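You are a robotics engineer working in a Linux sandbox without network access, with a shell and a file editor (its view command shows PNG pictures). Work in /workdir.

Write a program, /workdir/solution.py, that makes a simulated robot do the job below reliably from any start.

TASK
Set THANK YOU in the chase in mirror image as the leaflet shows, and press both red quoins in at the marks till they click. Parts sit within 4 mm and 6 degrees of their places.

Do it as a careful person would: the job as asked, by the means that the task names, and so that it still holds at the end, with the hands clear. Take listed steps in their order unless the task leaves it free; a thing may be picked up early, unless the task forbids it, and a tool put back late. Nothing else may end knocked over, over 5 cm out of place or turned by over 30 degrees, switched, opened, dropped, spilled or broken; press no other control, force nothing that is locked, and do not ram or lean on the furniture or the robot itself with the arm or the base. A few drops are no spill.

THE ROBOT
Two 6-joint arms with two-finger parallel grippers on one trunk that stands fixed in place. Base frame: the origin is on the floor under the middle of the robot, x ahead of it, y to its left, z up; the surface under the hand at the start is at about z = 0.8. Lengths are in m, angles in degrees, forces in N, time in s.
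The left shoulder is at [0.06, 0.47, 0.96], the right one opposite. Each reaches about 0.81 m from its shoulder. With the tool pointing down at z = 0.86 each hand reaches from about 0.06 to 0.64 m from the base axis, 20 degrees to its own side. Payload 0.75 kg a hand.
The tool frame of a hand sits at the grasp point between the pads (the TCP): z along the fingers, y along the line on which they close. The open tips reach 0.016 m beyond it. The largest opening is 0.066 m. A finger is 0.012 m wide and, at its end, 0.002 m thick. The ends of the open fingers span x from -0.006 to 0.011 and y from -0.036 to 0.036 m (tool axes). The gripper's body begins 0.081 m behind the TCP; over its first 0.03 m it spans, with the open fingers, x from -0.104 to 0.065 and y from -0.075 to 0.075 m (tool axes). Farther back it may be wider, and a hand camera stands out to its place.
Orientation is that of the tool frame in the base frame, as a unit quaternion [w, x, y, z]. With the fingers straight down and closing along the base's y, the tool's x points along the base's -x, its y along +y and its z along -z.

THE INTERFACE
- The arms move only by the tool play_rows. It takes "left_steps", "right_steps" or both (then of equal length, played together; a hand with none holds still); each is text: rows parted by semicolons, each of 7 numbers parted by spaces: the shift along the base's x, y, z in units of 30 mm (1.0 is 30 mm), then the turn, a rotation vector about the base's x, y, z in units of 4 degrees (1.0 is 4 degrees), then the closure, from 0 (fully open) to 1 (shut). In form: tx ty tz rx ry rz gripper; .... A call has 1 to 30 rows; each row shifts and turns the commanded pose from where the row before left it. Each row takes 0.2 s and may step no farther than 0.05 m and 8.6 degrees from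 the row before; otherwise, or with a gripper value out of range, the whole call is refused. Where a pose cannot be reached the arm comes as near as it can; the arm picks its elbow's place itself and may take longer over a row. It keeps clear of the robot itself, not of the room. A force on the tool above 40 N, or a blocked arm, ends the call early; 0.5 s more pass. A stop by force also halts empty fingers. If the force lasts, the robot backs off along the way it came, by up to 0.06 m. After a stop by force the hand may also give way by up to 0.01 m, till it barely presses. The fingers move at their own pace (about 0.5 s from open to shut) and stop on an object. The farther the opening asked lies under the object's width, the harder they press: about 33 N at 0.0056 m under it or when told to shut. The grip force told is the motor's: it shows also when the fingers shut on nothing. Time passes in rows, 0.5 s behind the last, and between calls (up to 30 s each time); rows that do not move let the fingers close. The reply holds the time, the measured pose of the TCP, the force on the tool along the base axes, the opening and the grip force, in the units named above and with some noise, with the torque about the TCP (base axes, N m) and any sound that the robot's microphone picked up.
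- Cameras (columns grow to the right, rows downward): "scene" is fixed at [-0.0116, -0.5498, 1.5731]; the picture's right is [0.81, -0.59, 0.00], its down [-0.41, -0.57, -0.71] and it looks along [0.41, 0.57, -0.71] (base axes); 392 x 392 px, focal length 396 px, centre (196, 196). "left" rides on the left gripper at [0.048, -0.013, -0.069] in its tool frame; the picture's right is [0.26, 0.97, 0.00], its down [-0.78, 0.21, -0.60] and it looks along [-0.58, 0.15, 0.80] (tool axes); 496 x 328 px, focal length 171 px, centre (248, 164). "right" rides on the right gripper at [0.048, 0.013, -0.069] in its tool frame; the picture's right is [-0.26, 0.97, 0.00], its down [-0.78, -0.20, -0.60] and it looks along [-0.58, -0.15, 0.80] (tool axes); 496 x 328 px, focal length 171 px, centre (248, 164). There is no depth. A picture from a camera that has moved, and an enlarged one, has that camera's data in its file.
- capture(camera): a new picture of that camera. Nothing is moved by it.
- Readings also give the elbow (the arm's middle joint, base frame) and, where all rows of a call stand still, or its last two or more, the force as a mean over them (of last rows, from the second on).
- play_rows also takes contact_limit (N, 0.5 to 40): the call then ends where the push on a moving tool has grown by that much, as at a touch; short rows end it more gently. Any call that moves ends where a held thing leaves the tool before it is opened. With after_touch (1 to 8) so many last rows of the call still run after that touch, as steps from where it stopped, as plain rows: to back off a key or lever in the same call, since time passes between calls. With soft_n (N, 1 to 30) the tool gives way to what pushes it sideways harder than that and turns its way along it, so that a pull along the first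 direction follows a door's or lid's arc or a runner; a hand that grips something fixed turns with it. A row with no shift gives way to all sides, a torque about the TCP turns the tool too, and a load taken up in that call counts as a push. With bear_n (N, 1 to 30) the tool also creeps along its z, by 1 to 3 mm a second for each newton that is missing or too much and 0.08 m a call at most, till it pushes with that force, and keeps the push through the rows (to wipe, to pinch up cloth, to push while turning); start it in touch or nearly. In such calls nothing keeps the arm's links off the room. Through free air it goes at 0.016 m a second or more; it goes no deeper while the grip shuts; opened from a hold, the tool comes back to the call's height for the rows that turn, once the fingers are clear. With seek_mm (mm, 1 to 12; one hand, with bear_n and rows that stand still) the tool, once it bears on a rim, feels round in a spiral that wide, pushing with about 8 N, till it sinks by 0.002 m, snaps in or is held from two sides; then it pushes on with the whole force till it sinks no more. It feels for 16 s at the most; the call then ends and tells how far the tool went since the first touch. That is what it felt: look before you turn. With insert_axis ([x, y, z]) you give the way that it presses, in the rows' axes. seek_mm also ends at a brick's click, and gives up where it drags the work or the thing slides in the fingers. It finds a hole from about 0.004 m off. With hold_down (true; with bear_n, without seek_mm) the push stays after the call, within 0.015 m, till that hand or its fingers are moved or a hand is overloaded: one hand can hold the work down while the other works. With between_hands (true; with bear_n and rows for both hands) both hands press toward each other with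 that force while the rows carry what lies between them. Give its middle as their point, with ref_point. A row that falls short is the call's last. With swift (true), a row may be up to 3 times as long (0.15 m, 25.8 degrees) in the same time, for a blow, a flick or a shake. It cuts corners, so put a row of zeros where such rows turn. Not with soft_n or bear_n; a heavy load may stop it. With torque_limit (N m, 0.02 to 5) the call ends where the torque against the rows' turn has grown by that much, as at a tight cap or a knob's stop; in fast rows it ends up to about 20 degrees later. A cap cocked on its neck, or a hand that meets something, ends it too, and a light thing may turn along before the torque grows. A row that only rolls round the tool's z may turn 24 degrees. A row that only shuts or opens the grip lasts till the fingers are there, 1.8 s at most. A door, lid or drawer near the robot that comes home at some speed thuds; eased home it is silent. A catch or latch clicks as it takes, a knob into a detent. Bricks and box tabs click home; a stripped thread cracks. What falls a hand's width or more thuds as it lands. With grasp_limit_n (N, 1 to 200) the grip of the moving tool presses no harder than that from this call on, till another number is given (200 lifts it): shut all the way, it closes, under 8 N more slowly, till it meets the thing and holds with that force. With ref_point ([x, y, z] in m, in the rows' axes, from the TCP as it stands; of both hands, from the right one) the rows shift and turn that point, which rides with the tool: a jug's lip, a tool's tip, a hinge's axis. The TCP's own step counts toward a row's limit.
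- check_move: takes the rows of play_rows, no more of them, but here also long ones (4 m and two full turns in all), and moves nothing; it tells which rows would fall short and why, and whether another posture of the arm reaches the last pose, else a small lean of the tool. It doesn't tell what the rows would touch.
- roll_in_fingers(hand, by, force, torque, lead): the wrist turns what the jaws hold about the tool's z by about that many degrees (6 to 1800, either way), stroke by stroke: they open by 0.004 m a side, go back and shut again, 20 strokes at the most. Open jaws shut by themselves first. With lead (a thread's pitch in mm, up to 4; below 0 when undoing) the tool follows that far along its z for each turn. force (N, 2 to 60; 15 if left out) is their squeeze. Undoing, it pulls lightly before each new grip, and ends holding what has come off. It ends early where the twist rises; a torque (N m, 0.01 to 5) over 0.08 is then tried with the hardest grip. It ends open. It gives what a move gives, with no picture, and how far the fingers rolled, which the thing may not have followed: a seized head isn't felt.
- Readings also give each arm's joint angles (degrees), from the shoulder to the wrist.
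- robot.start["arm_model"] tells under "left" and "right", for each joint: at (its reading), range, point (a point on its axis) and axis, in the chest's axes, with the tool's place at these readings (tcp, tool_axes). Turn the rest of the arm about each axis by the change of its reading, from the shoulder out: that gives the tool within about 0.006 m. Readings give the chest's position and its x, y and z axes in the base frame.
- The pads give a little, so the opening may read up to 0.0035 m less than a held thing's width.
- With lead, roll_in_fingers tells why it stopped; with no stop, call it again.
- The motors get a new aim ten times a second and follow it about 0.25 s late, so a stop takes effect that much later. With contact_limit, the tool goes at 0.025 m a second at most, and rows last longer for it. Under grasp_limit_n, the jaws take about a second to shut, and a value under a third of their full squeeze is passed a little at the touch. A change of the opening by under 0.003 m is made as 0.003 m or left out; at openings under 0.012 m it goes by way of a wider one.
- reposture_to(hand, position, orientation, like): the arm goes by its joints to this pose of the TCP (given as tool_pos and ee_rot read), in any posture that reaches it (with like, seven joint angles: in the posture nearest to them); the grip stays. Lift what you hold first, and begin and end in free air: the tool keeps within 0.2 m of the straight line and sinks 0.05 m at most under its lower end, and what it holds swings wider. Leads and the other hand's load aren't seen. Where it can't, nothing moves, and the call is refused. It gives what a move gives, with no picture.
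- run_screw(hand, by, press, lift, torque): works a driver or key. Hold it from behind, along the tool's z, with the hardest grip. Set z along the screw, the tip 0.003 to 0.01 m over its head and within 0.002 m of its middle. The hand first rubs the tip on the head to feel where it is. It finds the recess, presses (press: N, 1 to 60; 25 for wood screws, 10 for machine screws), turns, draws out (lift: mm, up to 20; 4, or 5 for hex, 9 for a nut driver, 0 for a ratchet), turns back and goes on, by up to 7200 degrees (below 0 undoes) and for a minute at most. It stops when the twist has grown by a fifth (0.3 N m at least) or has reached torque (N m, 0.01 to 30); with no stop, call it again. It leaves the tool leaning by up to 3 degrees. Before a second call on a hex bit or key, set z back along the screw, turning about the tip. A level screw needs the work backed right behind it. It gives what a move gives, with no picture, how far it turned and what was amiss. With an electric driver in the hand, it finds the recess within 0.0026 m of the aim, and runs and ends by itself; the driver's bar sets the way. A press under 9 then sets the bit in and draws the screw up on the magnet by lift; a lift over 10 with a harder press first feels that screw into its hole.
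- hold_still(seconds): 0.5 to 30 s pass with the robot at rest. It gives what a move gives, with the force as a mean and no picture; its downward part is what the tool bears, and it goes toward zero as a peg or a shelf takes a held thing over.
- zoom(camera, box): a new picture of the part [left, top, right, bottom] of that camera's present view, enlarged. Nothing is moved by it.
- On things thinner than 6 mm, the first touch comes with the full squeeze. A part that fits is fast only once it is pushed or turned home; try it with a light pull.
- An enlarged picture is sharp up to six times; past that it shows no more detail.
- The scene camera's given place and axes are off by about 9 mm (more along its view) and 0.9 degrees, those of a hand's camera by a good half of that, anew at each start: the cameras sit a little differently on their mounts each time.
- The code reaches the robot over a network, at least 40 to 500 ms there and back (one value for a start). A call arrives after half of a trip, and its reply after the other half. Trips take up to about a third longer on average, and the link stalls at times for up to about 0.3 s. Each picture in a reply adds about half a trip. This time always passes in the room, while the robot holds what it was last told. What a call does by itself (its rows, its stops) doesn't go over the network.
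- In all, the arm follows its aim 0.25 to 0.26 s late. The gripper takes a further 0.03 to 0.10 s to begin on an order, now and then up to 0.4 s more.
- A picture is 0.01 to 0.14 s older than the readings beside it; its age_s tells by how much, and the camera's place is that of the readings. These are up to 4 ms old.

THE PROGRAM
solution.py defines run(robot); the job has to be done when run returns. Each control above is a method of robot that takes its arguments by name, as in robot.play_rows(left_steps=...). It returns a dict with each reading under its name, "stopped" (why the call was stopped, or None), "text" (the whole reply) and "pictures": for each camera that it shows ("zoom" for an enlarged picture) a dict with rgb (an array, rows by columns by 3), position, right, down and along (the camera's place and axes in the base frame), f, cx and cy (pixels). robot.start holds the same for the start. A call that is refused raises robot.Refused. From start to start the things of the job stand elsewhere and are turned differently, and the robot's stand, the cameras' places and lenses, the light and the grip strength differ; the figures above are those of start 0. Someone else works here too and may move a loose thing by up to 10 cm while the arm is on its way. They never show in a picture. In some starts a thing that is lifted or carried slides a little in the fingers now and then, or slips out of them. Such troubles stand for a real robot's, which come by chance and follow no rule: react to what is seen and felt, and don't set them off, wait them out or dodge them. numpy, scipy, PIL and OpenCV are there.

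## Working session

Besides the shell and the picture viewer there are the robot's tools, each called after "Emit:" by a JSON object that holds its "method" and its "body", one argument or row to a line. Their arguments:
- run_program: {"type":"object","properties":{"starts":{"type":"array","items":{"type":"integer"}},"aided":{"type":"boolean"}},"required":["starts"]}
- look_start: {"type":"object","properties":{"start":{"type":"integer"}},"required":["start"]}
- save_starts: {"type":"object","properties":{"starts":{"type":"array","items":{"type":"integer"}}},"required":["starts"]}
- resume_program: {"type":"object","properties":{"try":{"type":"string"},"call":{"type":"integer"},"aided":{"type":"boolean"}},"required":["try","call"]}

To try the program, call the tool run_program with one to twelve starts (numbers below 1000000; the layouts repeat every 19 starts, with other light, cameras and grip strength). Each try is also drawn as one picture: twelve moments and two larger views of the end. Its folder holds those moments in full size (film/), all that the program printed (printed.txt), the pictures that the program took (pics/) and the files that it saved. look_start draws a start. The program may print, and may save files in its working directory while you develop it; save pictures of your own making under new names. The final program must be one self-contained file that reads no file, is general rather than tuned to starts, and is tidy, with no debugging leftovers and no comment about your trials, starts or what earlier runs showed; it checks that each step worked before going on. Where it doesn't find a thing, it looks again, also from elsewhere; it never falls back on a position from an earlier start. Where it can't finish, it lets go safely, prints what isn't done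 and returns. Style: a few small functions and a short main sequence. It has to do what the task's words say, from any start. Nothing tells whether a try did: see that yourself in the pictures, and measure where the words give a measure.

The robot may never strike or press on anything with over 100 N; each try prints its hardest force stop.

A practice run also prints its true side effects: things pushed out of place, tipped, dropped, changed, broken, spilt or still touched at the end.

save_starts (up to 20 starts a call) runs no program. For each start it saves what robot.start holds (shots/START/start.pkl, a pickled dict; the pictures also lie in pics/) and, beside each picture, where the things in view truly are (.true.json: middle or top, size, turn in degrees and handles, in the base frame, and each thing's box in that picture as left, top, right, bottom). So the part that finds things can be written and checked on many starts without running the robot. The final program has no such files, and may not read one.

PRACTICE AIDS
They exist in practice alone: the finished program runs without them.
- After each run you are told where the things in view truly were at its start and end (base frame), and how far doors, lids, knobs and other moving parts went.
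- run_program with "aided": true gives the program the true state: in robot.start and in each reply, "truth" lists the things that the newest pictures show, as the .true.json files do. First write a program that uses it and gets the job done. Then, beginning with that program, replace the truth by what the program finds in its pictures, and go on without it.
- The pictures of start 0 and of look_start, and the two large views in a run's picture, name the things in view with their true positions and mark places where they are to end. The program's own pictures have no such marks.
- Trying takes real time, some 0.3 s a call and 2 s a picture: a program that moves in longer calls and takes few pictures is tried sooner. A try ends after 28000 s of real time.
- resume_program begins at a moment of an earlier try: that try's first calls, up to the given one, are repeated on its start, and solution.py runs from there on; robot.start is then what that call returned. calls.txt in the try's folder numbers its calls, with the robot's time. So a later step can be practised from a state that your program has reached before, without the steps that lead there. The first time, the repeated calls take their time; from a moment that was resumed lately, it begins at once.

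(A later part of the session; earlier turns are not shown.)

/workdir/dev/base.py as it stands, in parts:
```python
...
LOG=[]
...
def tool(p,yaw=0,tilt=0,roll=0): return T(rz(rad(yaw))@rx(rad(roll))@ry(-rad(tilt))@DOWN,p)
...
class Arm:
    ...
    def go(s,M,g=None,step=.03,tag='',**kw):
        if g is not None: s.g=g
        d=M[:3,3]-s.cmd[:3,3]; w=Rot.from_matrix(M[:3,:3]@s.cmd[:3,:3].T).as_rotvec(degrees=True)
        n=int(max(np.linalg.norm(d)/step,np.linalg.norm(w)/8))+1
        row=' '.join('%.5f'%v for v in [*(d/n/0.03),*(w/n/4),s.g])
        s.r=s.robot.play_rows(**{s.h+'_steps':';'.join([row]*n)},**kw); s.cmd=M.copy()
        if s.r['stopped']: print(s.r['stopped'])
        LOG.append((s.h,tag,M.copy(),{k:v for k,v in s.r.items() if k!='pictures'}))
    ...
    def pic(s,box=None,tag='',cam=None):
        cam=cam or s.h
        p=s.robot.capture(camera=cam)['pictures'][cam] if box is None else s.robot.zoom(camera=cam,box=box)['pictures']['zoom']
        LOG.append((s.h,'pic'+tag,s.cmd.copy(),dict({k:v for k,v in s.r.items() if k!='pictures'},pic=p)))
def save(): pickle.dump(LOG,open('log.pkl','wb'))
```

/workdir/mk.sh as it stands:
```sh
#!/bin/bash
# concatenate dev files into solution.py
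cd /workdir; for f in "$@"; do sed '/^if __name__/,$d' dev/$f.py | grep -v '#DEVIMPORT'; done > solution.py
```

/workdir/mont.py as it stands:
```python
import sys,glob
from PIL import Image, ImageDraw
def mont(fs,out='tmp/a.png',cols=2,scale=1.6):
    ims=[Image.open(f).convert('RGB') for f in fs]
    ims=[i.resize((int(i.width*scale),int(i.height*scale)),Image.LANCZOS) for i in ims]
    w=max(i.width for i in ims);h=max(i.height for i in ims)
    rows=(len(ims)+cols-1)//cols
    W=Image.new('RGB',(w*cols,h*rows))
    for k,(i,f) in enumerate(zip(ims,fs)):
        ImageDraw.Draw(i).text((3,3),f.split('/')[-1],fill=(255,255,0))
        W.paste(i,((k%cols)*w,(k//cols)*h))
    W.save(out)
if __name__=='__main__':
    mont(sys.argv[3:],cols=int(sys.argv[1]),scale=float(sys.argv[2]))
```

View /workdir/tmp/a.png

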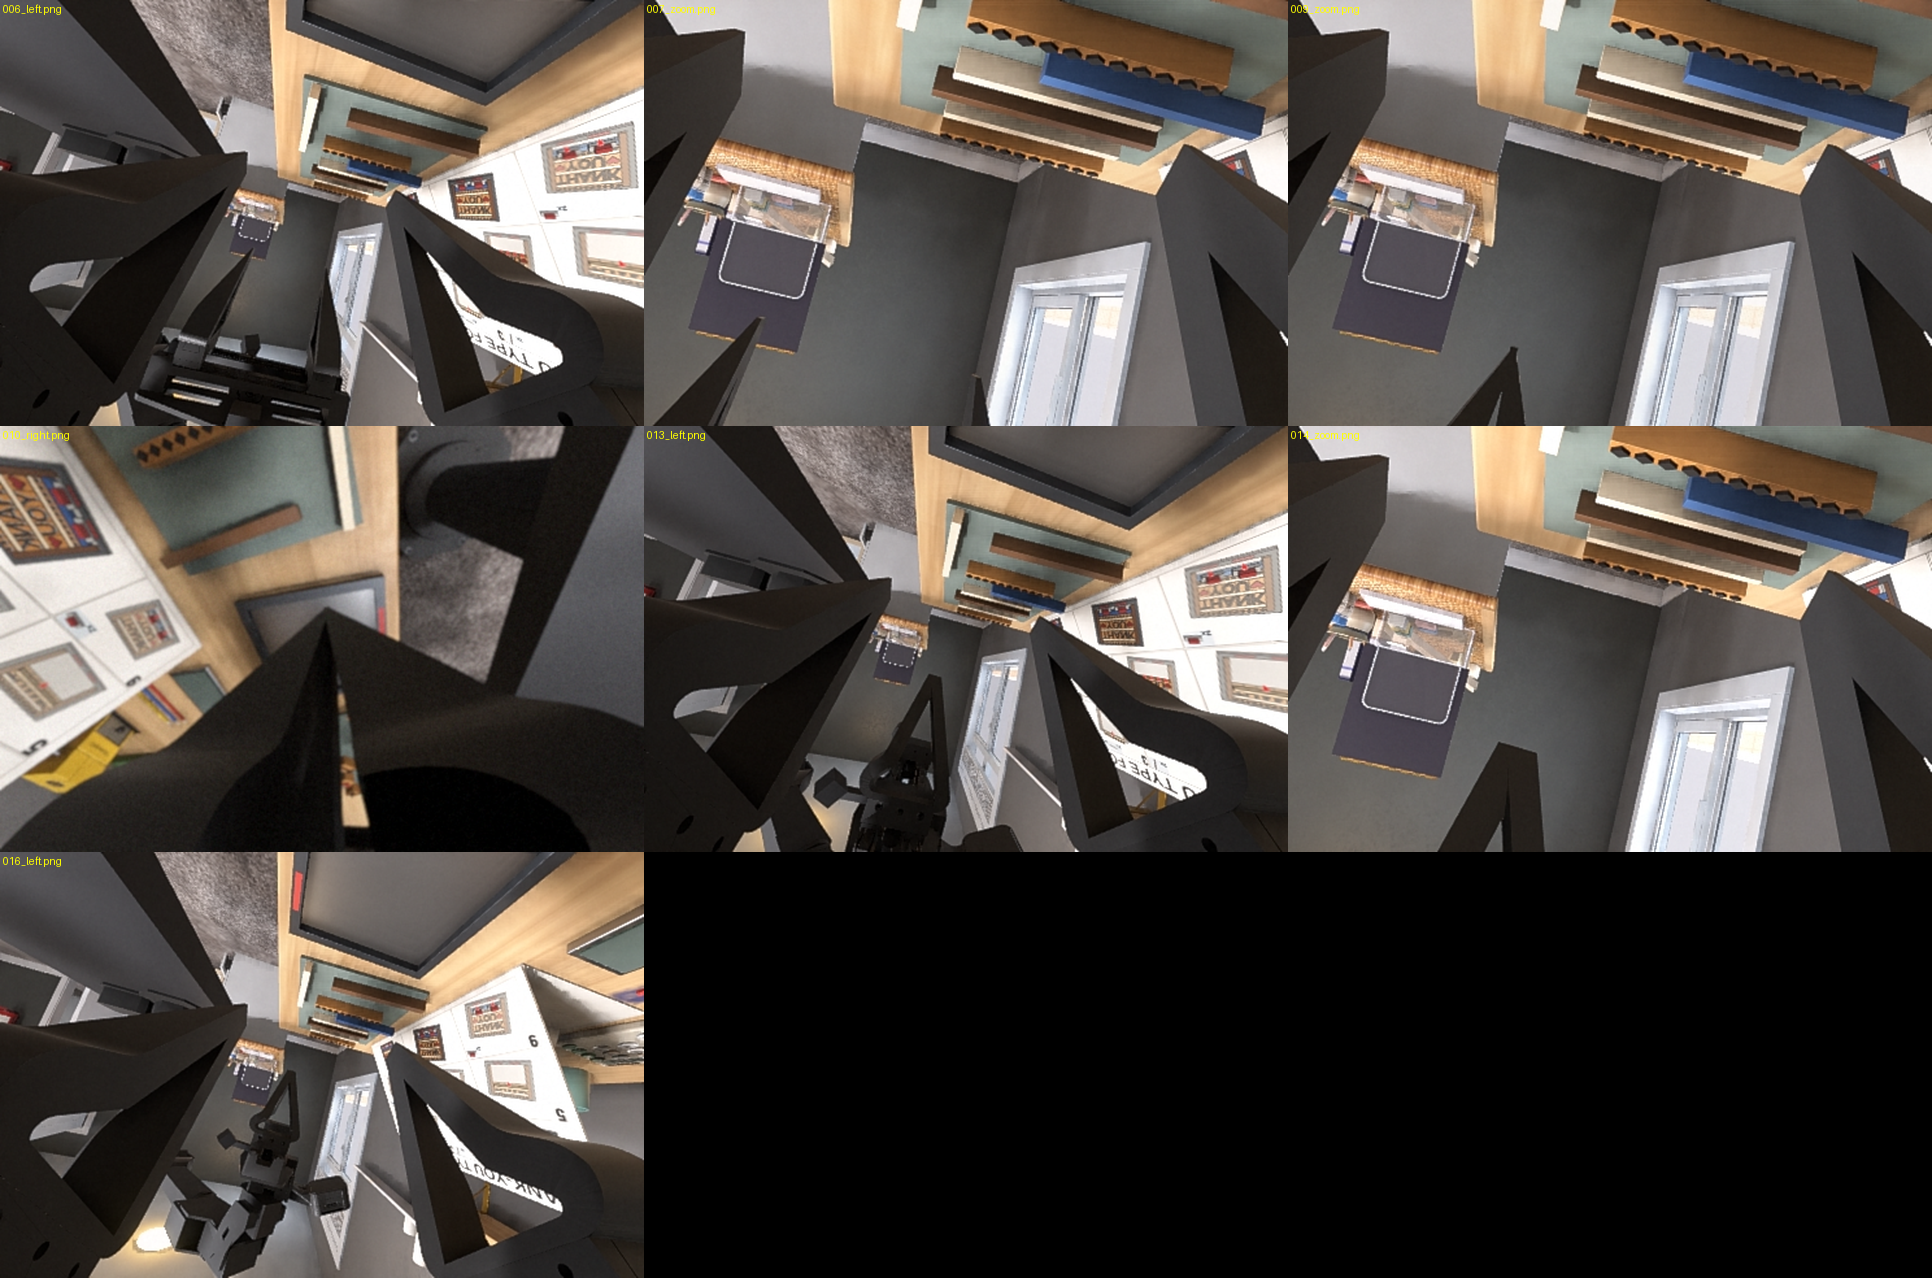

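```bash
cd /workdir; R=$(ls -d runs/* | tail -1); python3 mont.py 5 0.75 $(ls $R/pics/*.png | grep -v 000_ | tail -20); python3 - <<E
import sys;sys.path.insert(0,'dev')
from kin import *
import pickle,glob
np.set_printoptions(suppress=True,linewidth=200,precision=3)
L=pickle.load(open('$R/log.pkl','rb'))
for h,tag,M,r in L[1:]:
    if tag=='pic': print(h,M[:3,3],r[h+'_tool_pos'],r[h+'_wrist_force'],r[h+'_joint angles'])
E
```

```text
left [0.469 0.051 0.96 ] [0.4683, 0.0545, 0.9569] [-9.0, 9.8, -2.7] [45.4, 37.9, 0.0, 54.1, 0.3, 73.2, 45.4]
left [0.479 0.051 0.93 ] [0.4772, 0.053, 0.9161] [10.3, -9.8, -0.1] [44.8, 38.0, 0.0, 62.5, 0.7, 61.1, -0.6]
left [0.439 0.011 0.95 ] [0.438, 0.0139, 0.9385] [-3.7, 4.3, -3.9] [49.9, 37.9, 0.0, 58.2, 1.4, 65.6, -40.5]
left [0.459 0.051 1.   ] [0.4568, 0.0529, 0.9981] [-11.2, 11.7, -4.2] [46.4, 42.5, 0.0, 37.2, 0.2, 90.6, 26.2]
left [0.439 0.051 0.92 ] [0.4364, 0.0546, 0.9081] [6.3, -6.7, -2.0] [47.5, 25.0, 0.0, 91.1, 1.6, 30.3, 1.3]
left [0.439 0.091 0.95 ] [0.436, 0.0913, 0.9493] [-9.1, 9.4, -2.3] [45.4, 38.7, 0.0, 52.9, -0.5, 88.4, 75.0]
left [0.419 0.101 0.93 ] [0.4173, 0.1018, 0.9192] [7.6, -7.2, -0.9] [45.6, 35.4, 0.0, 64.5, 0.7, 81.5, 0.6]
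left [0.439 0.051 0.9  ] [0.4375, 0.0505, 0.8895] [7.5, -8.1, -1.1] [47.7, 33.9, 0.0, 74.9, 1.1, 52.7, 2.0]
left [0.439 0.051 0.95 ] [0.4376, 0.0529, 0.9477] [-6.2, 8.2, -1.0] [47.5, 34.4, 0.0, 61.7, 1.0, 70.7, -82.6]
left [0.439 0.051 0.97 ] [0.4373, 0.0522, 0.9531] [9.3, -8.6, 0.1] [47.6, 34.2, 0.0, 61.0, 0.8, 71.4, 2.0]
right [0.469 0.051 0.96 ] [0.4711, 0.0498, 0.9555] [2.7, 2.8, 2.3] [51.5, 59.2, 0.0, 16.6, 0.4, 79.4, 51.3]
right [0.479 0.051 0.93 ] [0.4774, 0.0507, 0.908] [15.3, 18.5, -0.2] [51.0, 52.4, 0.0, 39.9, 1.3, 59.8, 5.3]
right [0.439 0.091 0.95 ] [0.4396, 0.0898, 0.9418] [5.1, 8.1, 1.5] [55.4, 57.6, 0.0, 23.4, 1.4, 70.6, -34.9]
right [0.459 0.051 1.   ] [0.4434, 0.0805, 0.9536] [0.0, -0.8, -0.6] [55.1, 61.1, 0.0, 13.5, 0.2, 78.6, -18.6]
right [0.439 0.051 0.92 ] [0.4212, 0.0775, 0.8631] [8.1, 10.6, -3.9] [55.5, 41.9, 0.0, 78.3, 19.1, 10.8, -61.9]
right [0.439 0.011 0.95 ] [0.4224, 0.0391, 0.9063] [-3.6, -5.2, 0.0] [56.7, 52.5, 0.0, 37.0, -7.0, 76.0, 34.5]
right [0.419 0.001 0.93 ] [0.4024, 0.0303, 0.8746] [9.5, 14.1, -2.3] [54.3, 46.9, 0.0, 53.5, 4.4, 64.8, -45.5]
right [0.439 0.051 0.9  ] [0.4244, 0.0794, 0.8608] [0.5, 1.3, 2.1] [55.3, 46.6, 0.0, 63.1, 6.7, 34.4, -48.4]
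right [0.439 0.051 0.95 ] [0.4255, 0.0793, 0.9121] [-0.5, -0.2, 2.6] [54.2, 63.6, 0.0, 15.3, 7.4, 80.6, -130.5]
right [0.439 0.051 0.97 ] [0.4242, 0.0788, 0.9094] [2.9, 4.0, -3.1] [55.3, 47.9, 0.0, 48.6, 4.7, 54.2, -45.7]
```

View /workdir/tmp/a.png

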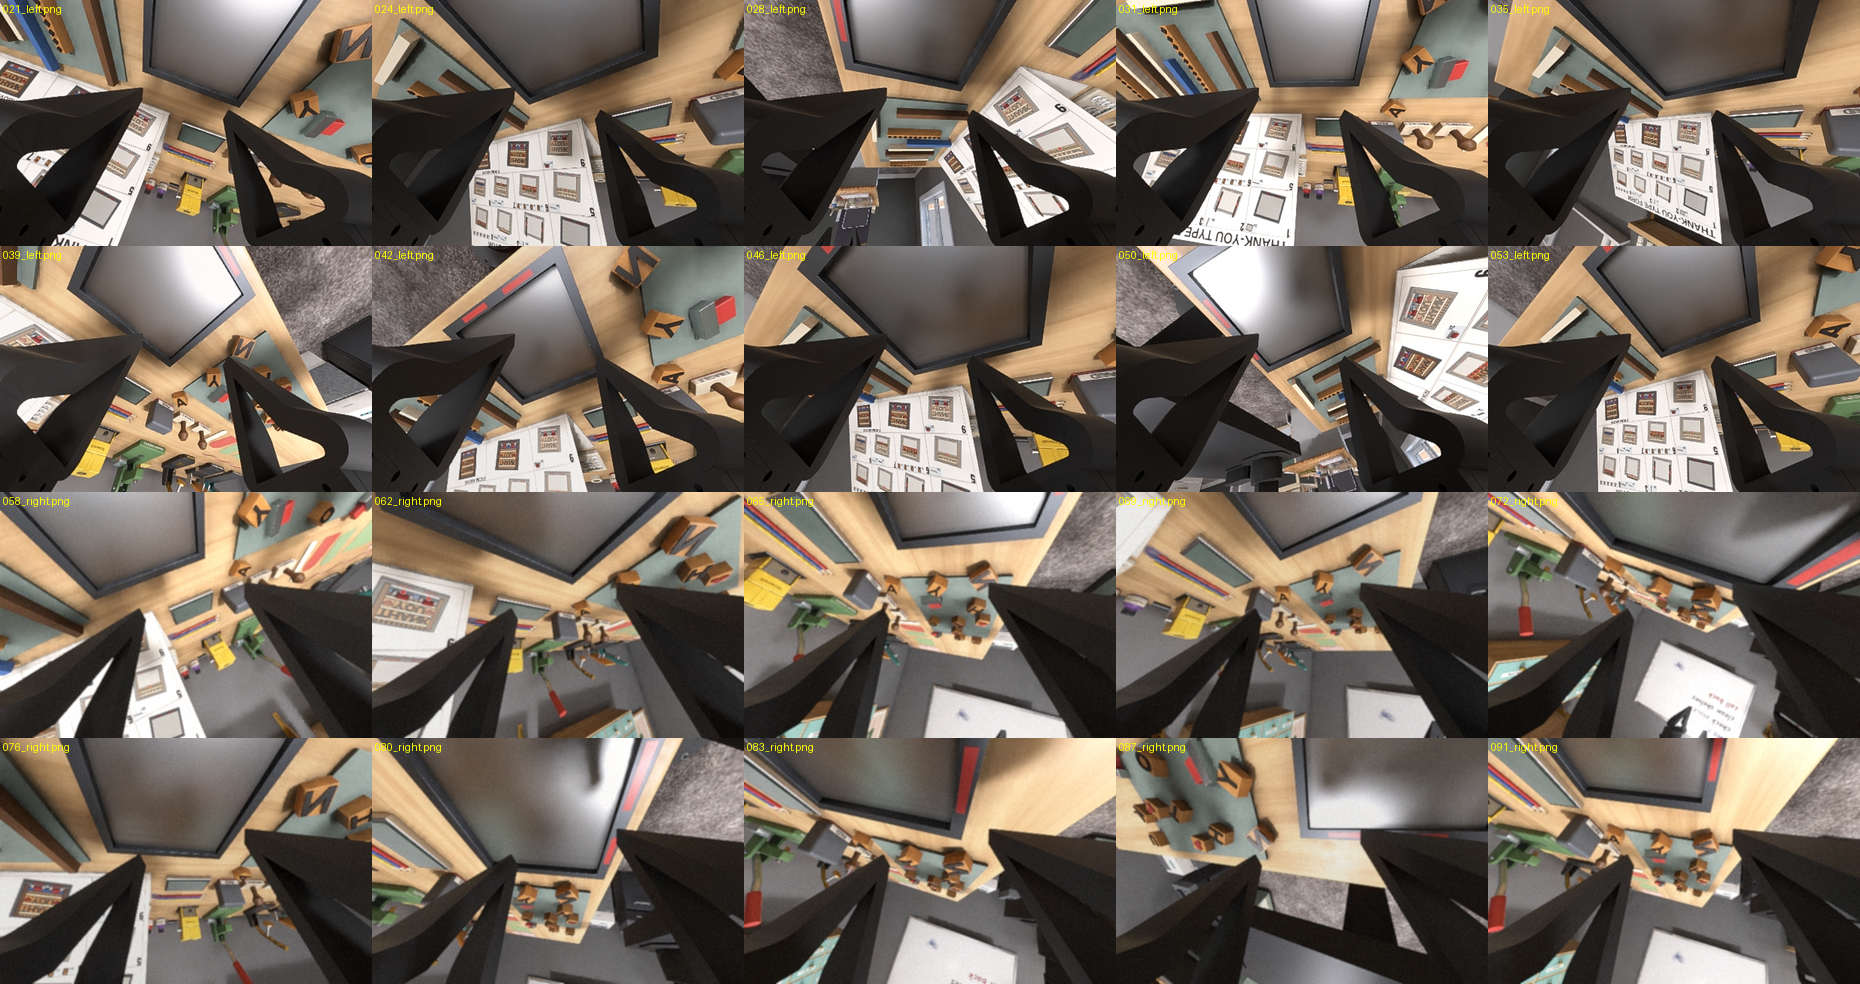

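```bash
cd /workdir
cat > dev/e2.py <<'E'
def run(robot):
    R=Arm(robot,'right');L=Arm(robot,'left')
    L.go(tool([.36,.3,1.05]))
    R.go(tool([.45,-.2,1.0],0,30))
    for g in (0,.3,.6,.8,1):
        R.go(R.cmd,g=g);R.pic(tag='g');R.pic([165,80,331,190],tag='g')
    R.go(tool([.3,-.35,1.05],30),g=0)
    L.go(tool([.48,-.1,1.0],-20,35))
    for g in (0,.3,.6,.8,1):
        L.go(L.cmd,g=g);L.pic(tag='g');L.pic([165,80,331,190],tag='g')
    L.go(tool([.50,-.06,.95],-10,30),g=0);L.pic(tag='l')
    for x in (60,140,220,300):
        L.pic([x,60,x+124,142],tag='l')
    save()
E
./mk.sh kin base e2
```

```text
(no output)
```

Emit:
{"method": "run_program", "body": {
  "starts": [16]
}}

```text
start 16: the program ran to its end; ended at 25 s after 40 calls; force stops 0; side effects: none; picture: runs/007_start16/film.png
truly, at the start (base frame, m): printing chase middle [0.439, 0.051, 0.809], turned -90.0 degrees; letter t block middle [0.452, 0.376, 0.82], turned 38.0 degrees; letter h block middle [0.41, 0.288, 0.82], turned 150.0 degrees; letter a block middle [0.588, 0.229, 0.812], turned 154.0 degrees; letter n block middle [0.404, 0.204, 0.817], turned 126.0 degrees; letter k block middle [0.455, 0.516, 0.82], turned -46.0 degrees; heart block middle [0.462, 0.451, 0.82], turned -36.0 degrees; letter y block middle [0.483, 0.222, 0.82], turned -40.0 degrees; letter o block middle [0.529, 0.39, 0.82], turned -34.0 degrees; letter u block middle [0.395, 0.529, 0.82], turned 82.0 degrees; heart block middle [0.391, 0.353, 0.82], turned 163.0 degrees; long side stick middle [0.5, -0.11, 0.817], turned -174.0 degrees; long side stick middle [0.484, -0.306, 0.817], turned 4.0 degrees; diamond border middle [0.475, -0.187, 0.82], turned 4.0 degrees; diamond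 border middle [0.49, -0.386, 0.82], turned 4.0 degrees; pale spacer stick middle [0.381, -0.161, 0.817], turned -90.0 degrees
truly, at the end (base frame, m): printing chase middle [0.439, 0.051, 0.809], turned -90.0 degrees; letter h block middle [0.41, 0.288, 0.82], turned 150.0 degrees; letter a block middle [0.588, 0.229, 0.812], turned 154.0 degrees; letter n block middle [0.404, 0.204, 0.817], turned 126.0 degrees; letter k block middle [0.455, 0.516, 0.82], turned -46.0 degrees; heart block middle [0.462, 0.451, 0.82], turned -36.0 degrees; letter y block middle [0.483, 0.222, 0.82], turned -40.0 degrees; letter o block middle [0.529, 0.39, 0.82], turned -34.0 degrees; heart block middle [0.391, 0.353, 0.82], turned 163.0 degrees; long side stick middle [0.5, -0.11, 0.817], turned -174.0 degrees; long side stick middle [0.484, -0.306, 0.817], turned 4.0 degrees; diamond border middle [0.475, -0.187, 0.82], turned 4.0 degrees; diamond border middle [0.49, -0.386, 0.82], turned 4.0 degrees; pale spacer stick middle [0.381, -0.161, 0.817], turned -90.0 degrees; pale spacer stick middle [0.481, -0.267, 0.817], turned 4.0 degrees; pale spacer stick middle [0.487, -0.346, 0.817], turned 4.0 degrees
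```

```bash
cd /workdir; R=$(ls -d runs/* | tail -1); python3 - <<E
import pickle,numpy as np,cv2
L=pickle.load(open('$R/log.pkl','rb'))
P=[r for h,t,M,r in L if t=='picg' and h=='left']
print([r['left_width'] for r in P])
ims=[cv2.resize((255*(P[i]['pic']['rgb']/255.)**.5).astype('u1'),None,fx=1.9,fy=1.9,interpolation=cv2.INTER_CUBIC) for i in (0,1,4,5,8,9)]
cv2.imwrite('tmp/a.png',np.vstack([np.hstack(ims[i:i+2]) for i in (0,2,4)])[...,::-1])
E
```

```text
[0.0659, 0.0659, 0.046, 0.046, 0.026, 0.026, 0.0129, 0.0129, 0.0, 0.0]
```

View /workdir/tmp/a.png

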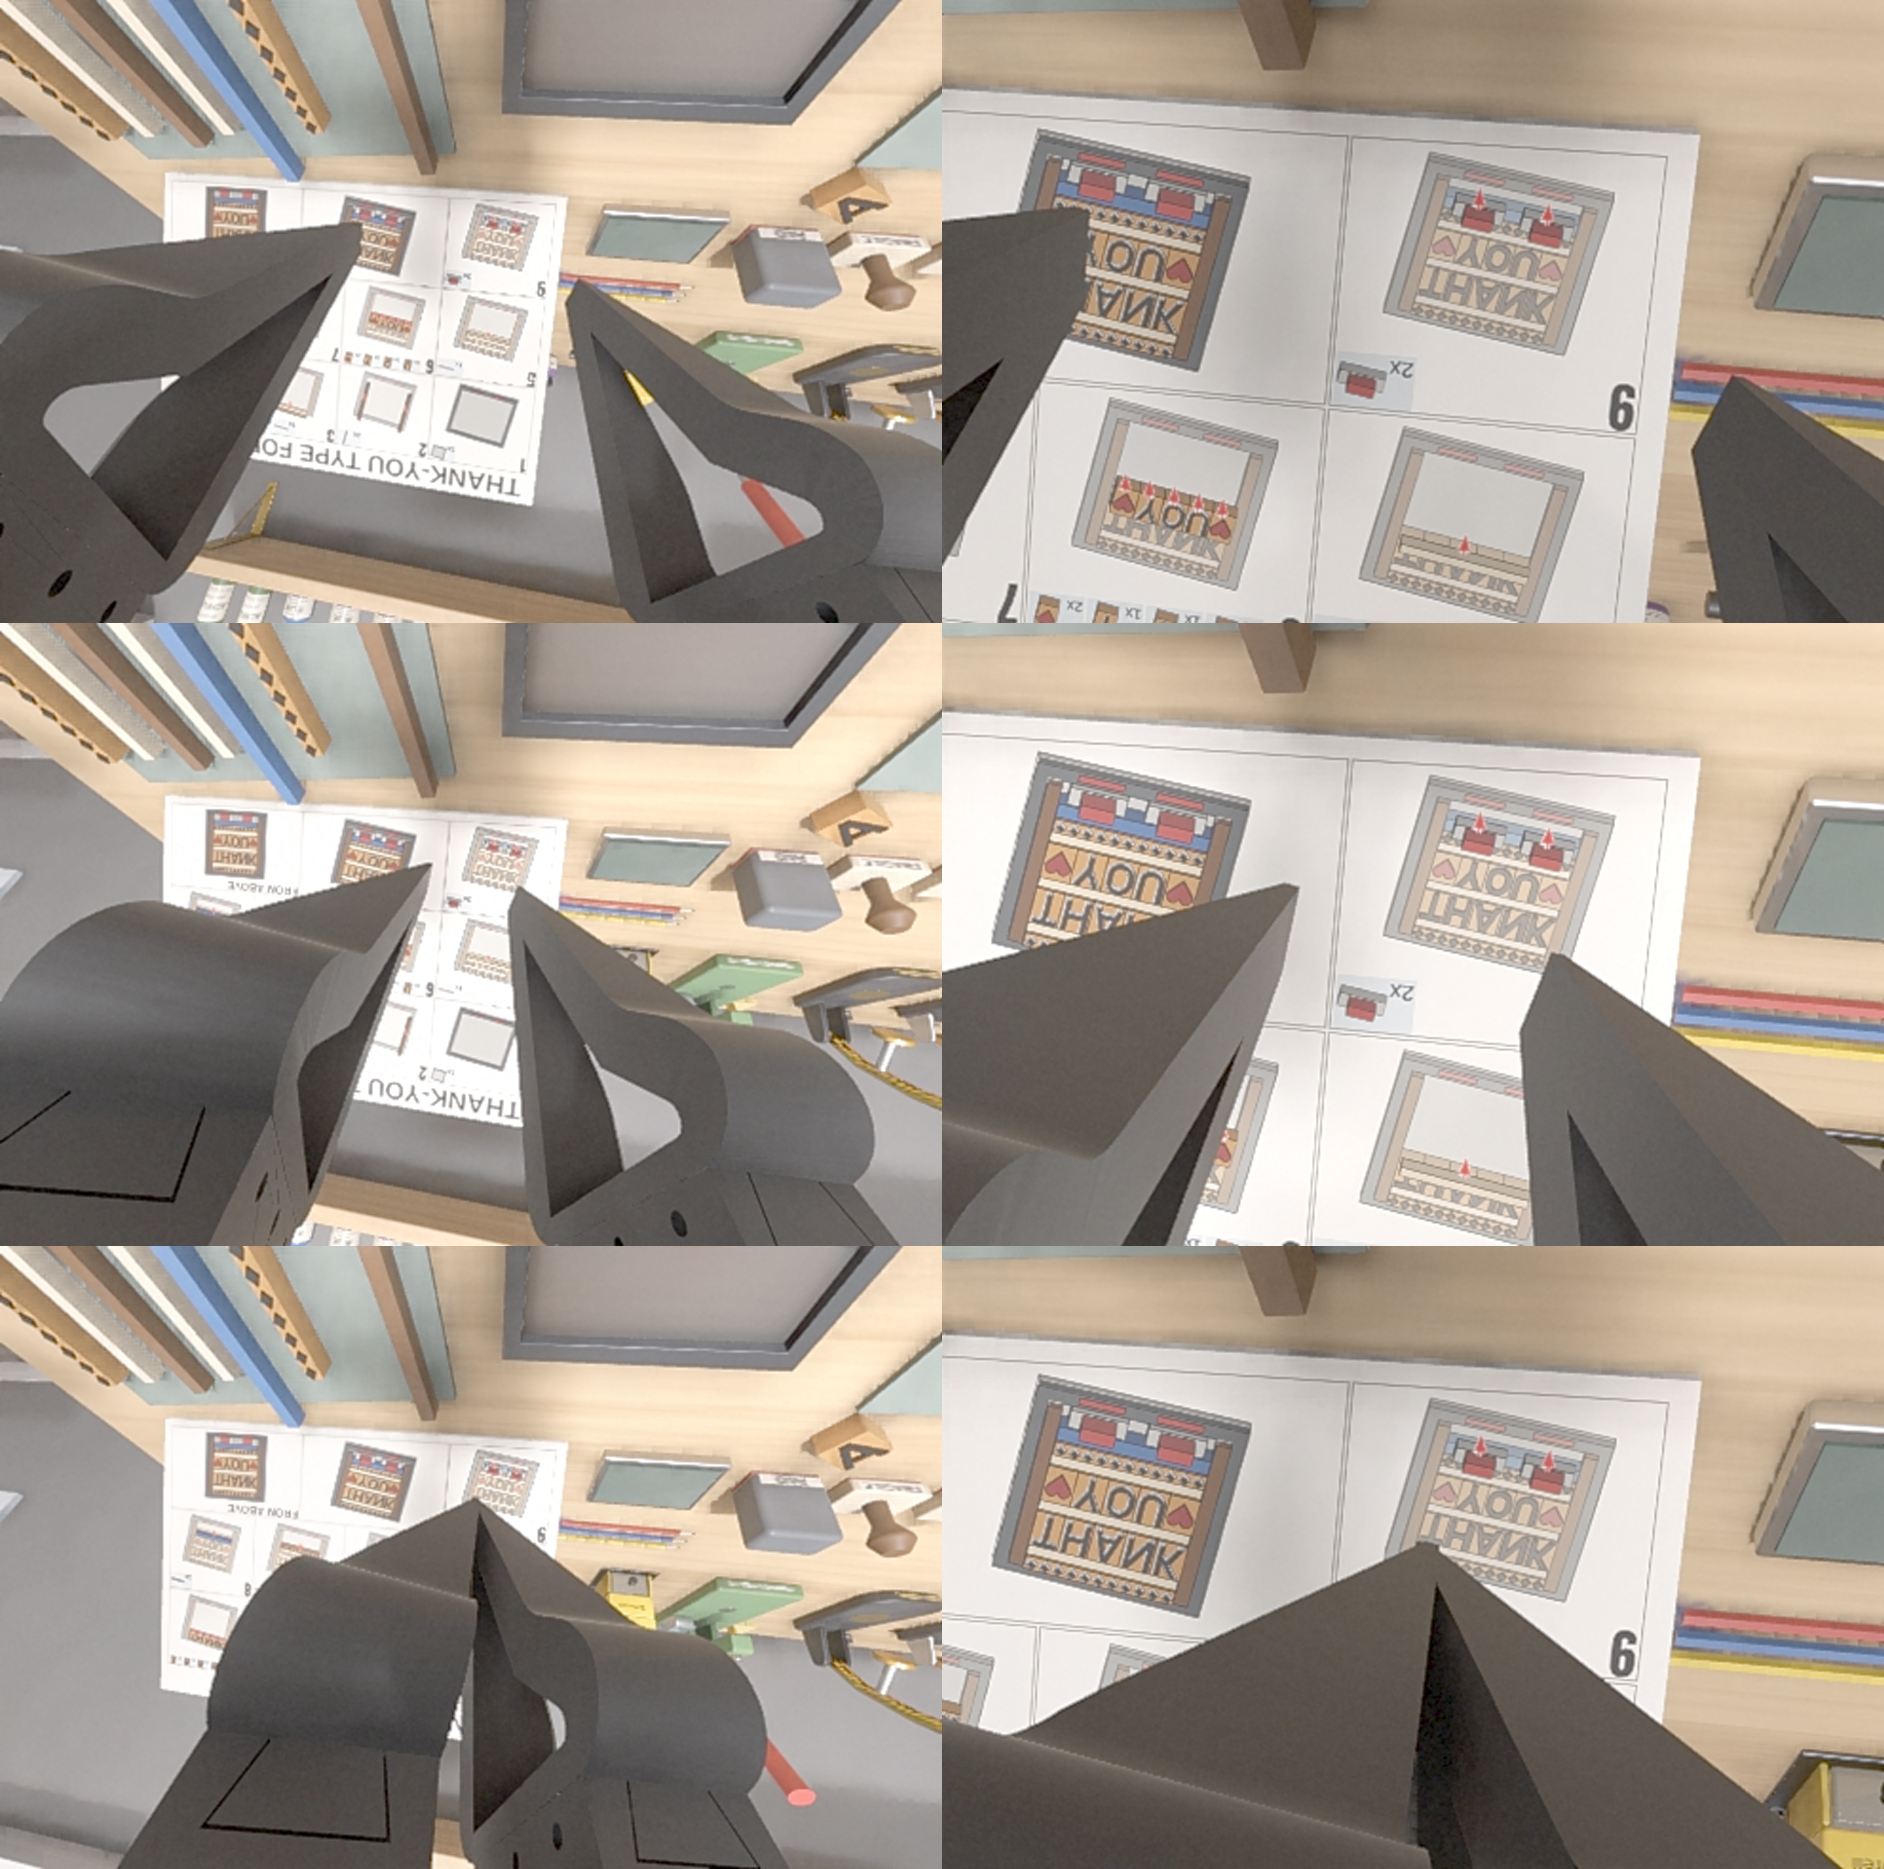

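```bash
cd /workdir; cat > dev/e2.py <<'E'
def run(robot):
    R=Arm(robot,'right');L=Arm(robot,'left')
    R.go(tool([.3,-.35,1.05],30),g=0)
    L.go(tool([.40,.0,1.0],-30,35))
    L.go(tool([.49,-.08,.98],-55,35));L.pic(tag='l')
    def tr(r):
        for t in r['truth']:
            if 'quoin' in t['name'] or 'blue' in t['name'] or not any(k in t['name'] for k in ('block','stick','border')): print(t)
    tr(robot.capture(camera='left'))
    L.pic([215,85,298,140],tag='l');L.pic([250,90,333,145],tag='l');L.pic([180,85,263,140],tag='l')
    L.go(tool([.50,.33,1.0],0,0))
    L.go(tool([.50,.33,.93],0,-10));L.pic()
    tr(robot.capture(camera='left'))
    save()
E
./mk.sh kin base e2
```

```text
(no output)
```

Emit:
{"method": "run_program", "body": {
  "starts": [16],
  "aided": true
}}

```text
start 16: the program ran to its end; ended at 13 s after 12 calls; force stops 0; side effects: none; picture: runs/008_start16/film.png
truly, at the start (base frame, m): printing chase middle [0.439, 0.051, 0.809], turned -90.0 degrees; letter t block middle [0.452, 0.376, 0.82], turned 38.0 degrees; letter h block middle [0.41, 0.288, 0.82], turned 150.0 degrees; letter a block middle [0.588, 0.229, 0.812], turned 154.0 degrees; letter n block middle [0.404, 0.204, 0.817], turned 126.0 degrees; letter k block middle [0.455, 0.516, 0.82], turned -46.0 degrees; heart block middle [0.462, 0.451, 0.82], turned -36.0 degrees; letter y block middle [0.483, 0.222, 0.82], turned -40.0 degrees; letter o block middle [0.529, 0.39, 0.82], turned -34.0 degrees; letter u block middle [0.395, 0.529, 0.82], turned 82.0 degrees; heart block middle [0.391, 0.353, 0.82], turned 163.0 degrees; long side stick middle [0.5, -0.11, 0.817], turned -174.0 degrees; long side stick middle [0.484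, -0.306, 0.817], turned 4.0 degrees; diamond border middle [0.475, -0.187, 0.82], turned 4.0 degrees; diamond border middle [0.49, -0.386, 0.82], turned 4.0 degrees; pale spacer stick middle [0.381, -0.161, 0.817], turned -90.0 degrees
truly, at the end (base frame, m): printing chase middle [0.439, 0.051, 0.809], turned -90.0 degrees; letter t block middle [0.452, 0.376, 0.82], turned 38.0 degrees; letter h block middle [0.41, 0.288, 0.82], turned 150.0 degrees; letter a block middle [0.588, 0.229, 0.812], turned 154.0 degrees; letter n block middle [0.404, 0.204, 0.817], turned 126.0 degrees; letter k block middle [0.455, 0.516, 0.82], turned -46.0 degrees; heart block middle [0.462, 0.451, 0.82], turned -36.0 degrees; letter y block middle [0.483, 0.222, 0.82], turned -40.0 degrees; letter o block middle [0.529, 0.39, 0.82], turned -34.0 degrees; letter u block middle [0.395, 0.529, 0.82], turned 82.0 degrees; heart block middle [0.391, 0.353, 0.82], turned 163.0 degrees; long side stick middle [0.5, -0.11, 0.817], turned -174.0 degrees; long side stick middle [0.484, -0.306, 0.817], turned 4.0 degrees; diamond border middle [0.475, -0.187, 0.82], turned 4.0 degrees; diamond border middle [0.49, -0.386, 0.82], turned 4.0 degrees; pale spacer stick middle [0.381, -0.161, 0.817], turned -90.0 degrees
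{'name': 'printing chase', 'centre': [0.439, 0.051, 0.809], 'size': [0.184, 0.179, 0.018], 'yaw': -90.0, 'tilt': 0, 'foot_top_z': [0.8, 0.818]}
{'name': 'printing chase', 'centre': [0.439, 0.051, 0.809], 'size': [0.184, 0.179, 0.018], 'yaw': -90.0, 'tilt': 0, 'foot_top_z': [0.8, 0.818]}
```

```bash
cd /workdir; R=$(ls -d runs/* | tail -1); python3 mont.py 3 1.3 $(ls $R/pics/*.png | grep -v 000_ | sed -n '1p;3,6p')
```

```text
(no output)
```

View /workdir/tmp/a.png

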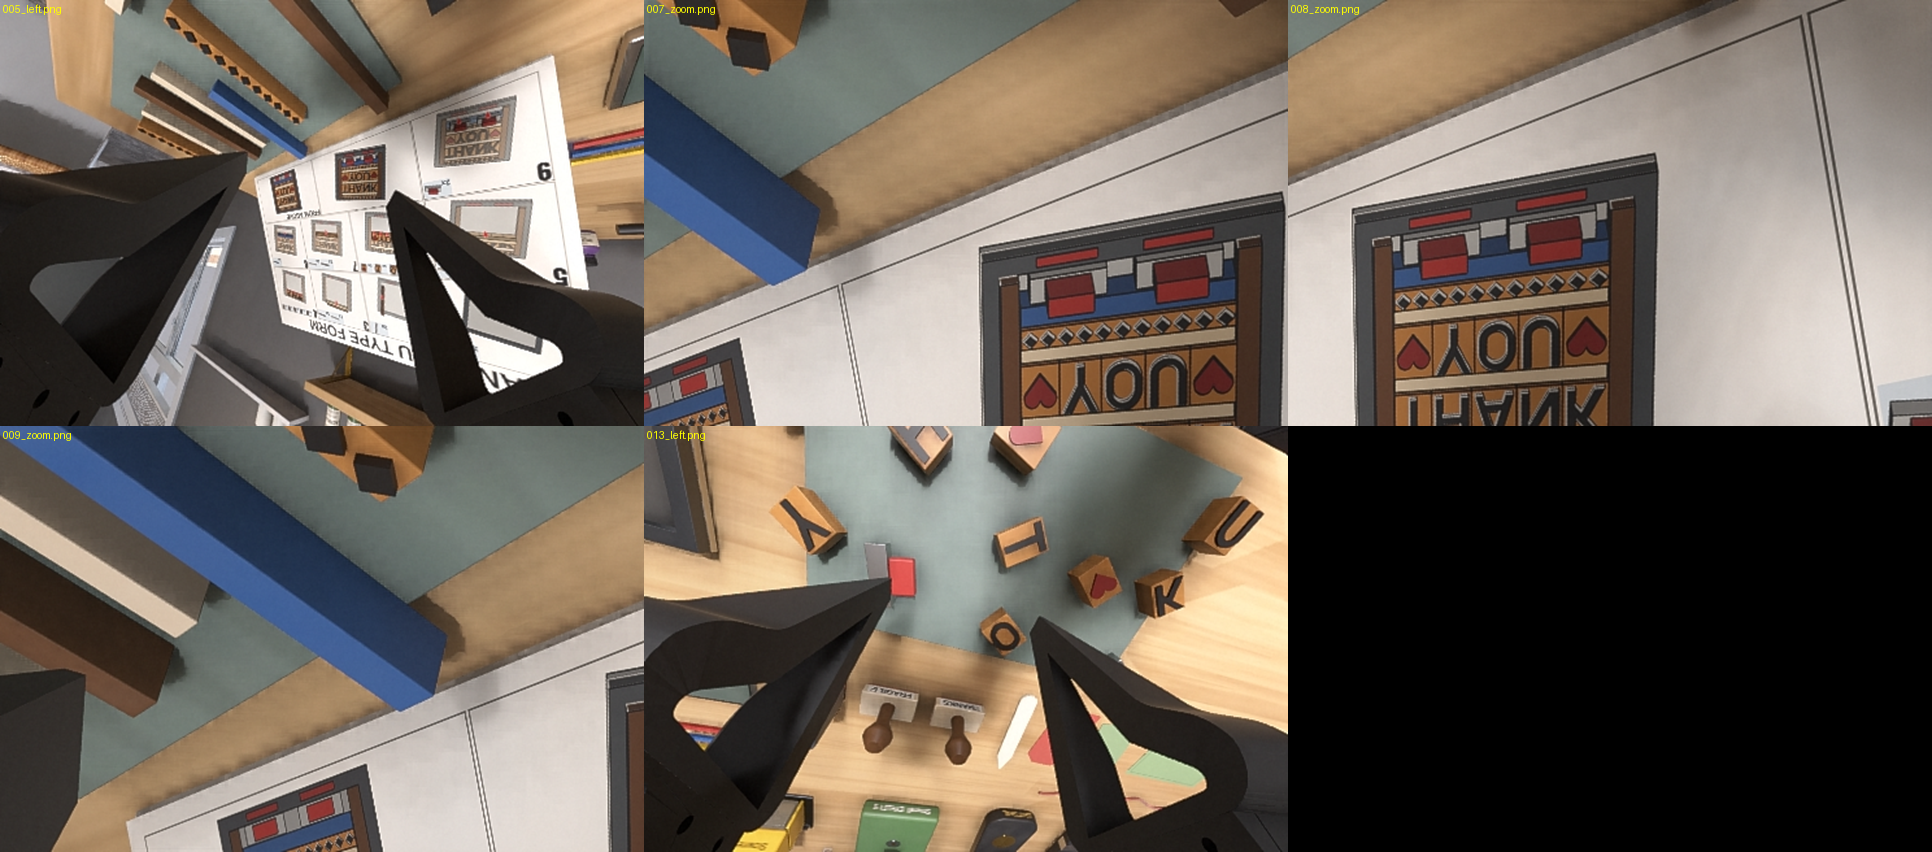

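```bash
cd /workdir; python3 - <<'E'
import cv2,numpy as np
im=cv2.imread('runs/002_start16/pics/005_zoom.png')
s=392/600
pts=np.float32([(893-600,693-600),(1067-600,778-600),(985-600,923-600),(815-600,835-600)])*s-.5
k=5
dst=np.float32([(0,0),(184,0),(184,179),(0,179)])*k+20
W=cv2.warpPerspective(im,cv2.getPerspectiveTransform(pts,dst),(184*k+40,179*k+40),flags=cv2.INTER_CUBIC)
for i in range(0,185,10):
    cv2.line(W,(20+i*k,0),(20+i*k,15),(0,0,255),1);cv2.putText(W,str(i),(22+i*k,12),0,.35,(255,0,0))
    cv2.line(W,(0,20+i*k),(15,20+i*k),(0,0,255),1);cv2.putText(W,str(i),(0,18+i*k),0,.35,(255,0,0))
cv2.imwrite('tmp/a.png',W)
E
```

```text
(no output)
```

View /workdir/tmp/a.png

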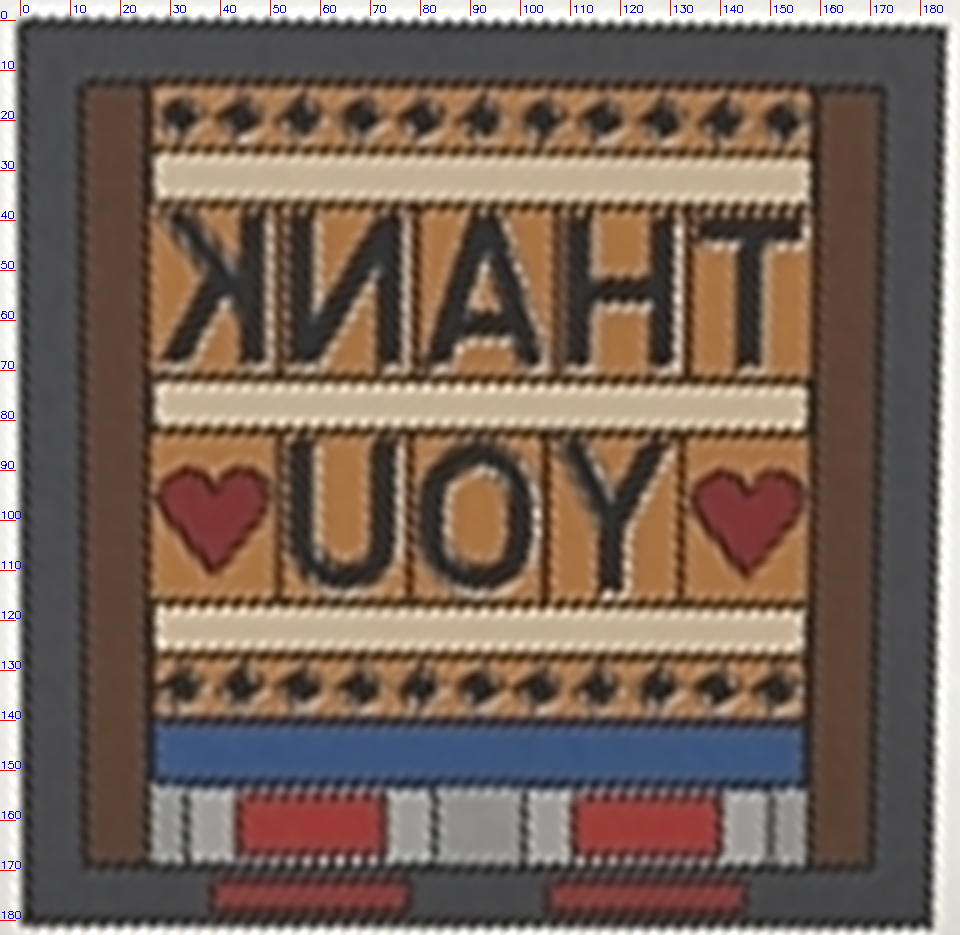

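```bash
cd /workdir
python3 - <<'E'
from PIL import Image
W=Image.new('RGB',(397*5,160*8))
for s in range(19):
    for k,c in enumerate(('left','right')):
        i=2*s+k
        W.paste(Image.open(f'shots/{s}/pics/000_{c}.png').crop((0,0,496,200)).resize((397,160),Image.LANCZOS),((i%5)*397,(i//5)*160))
W.save('tmp/a.png')
E
```

```text
(no output)
```

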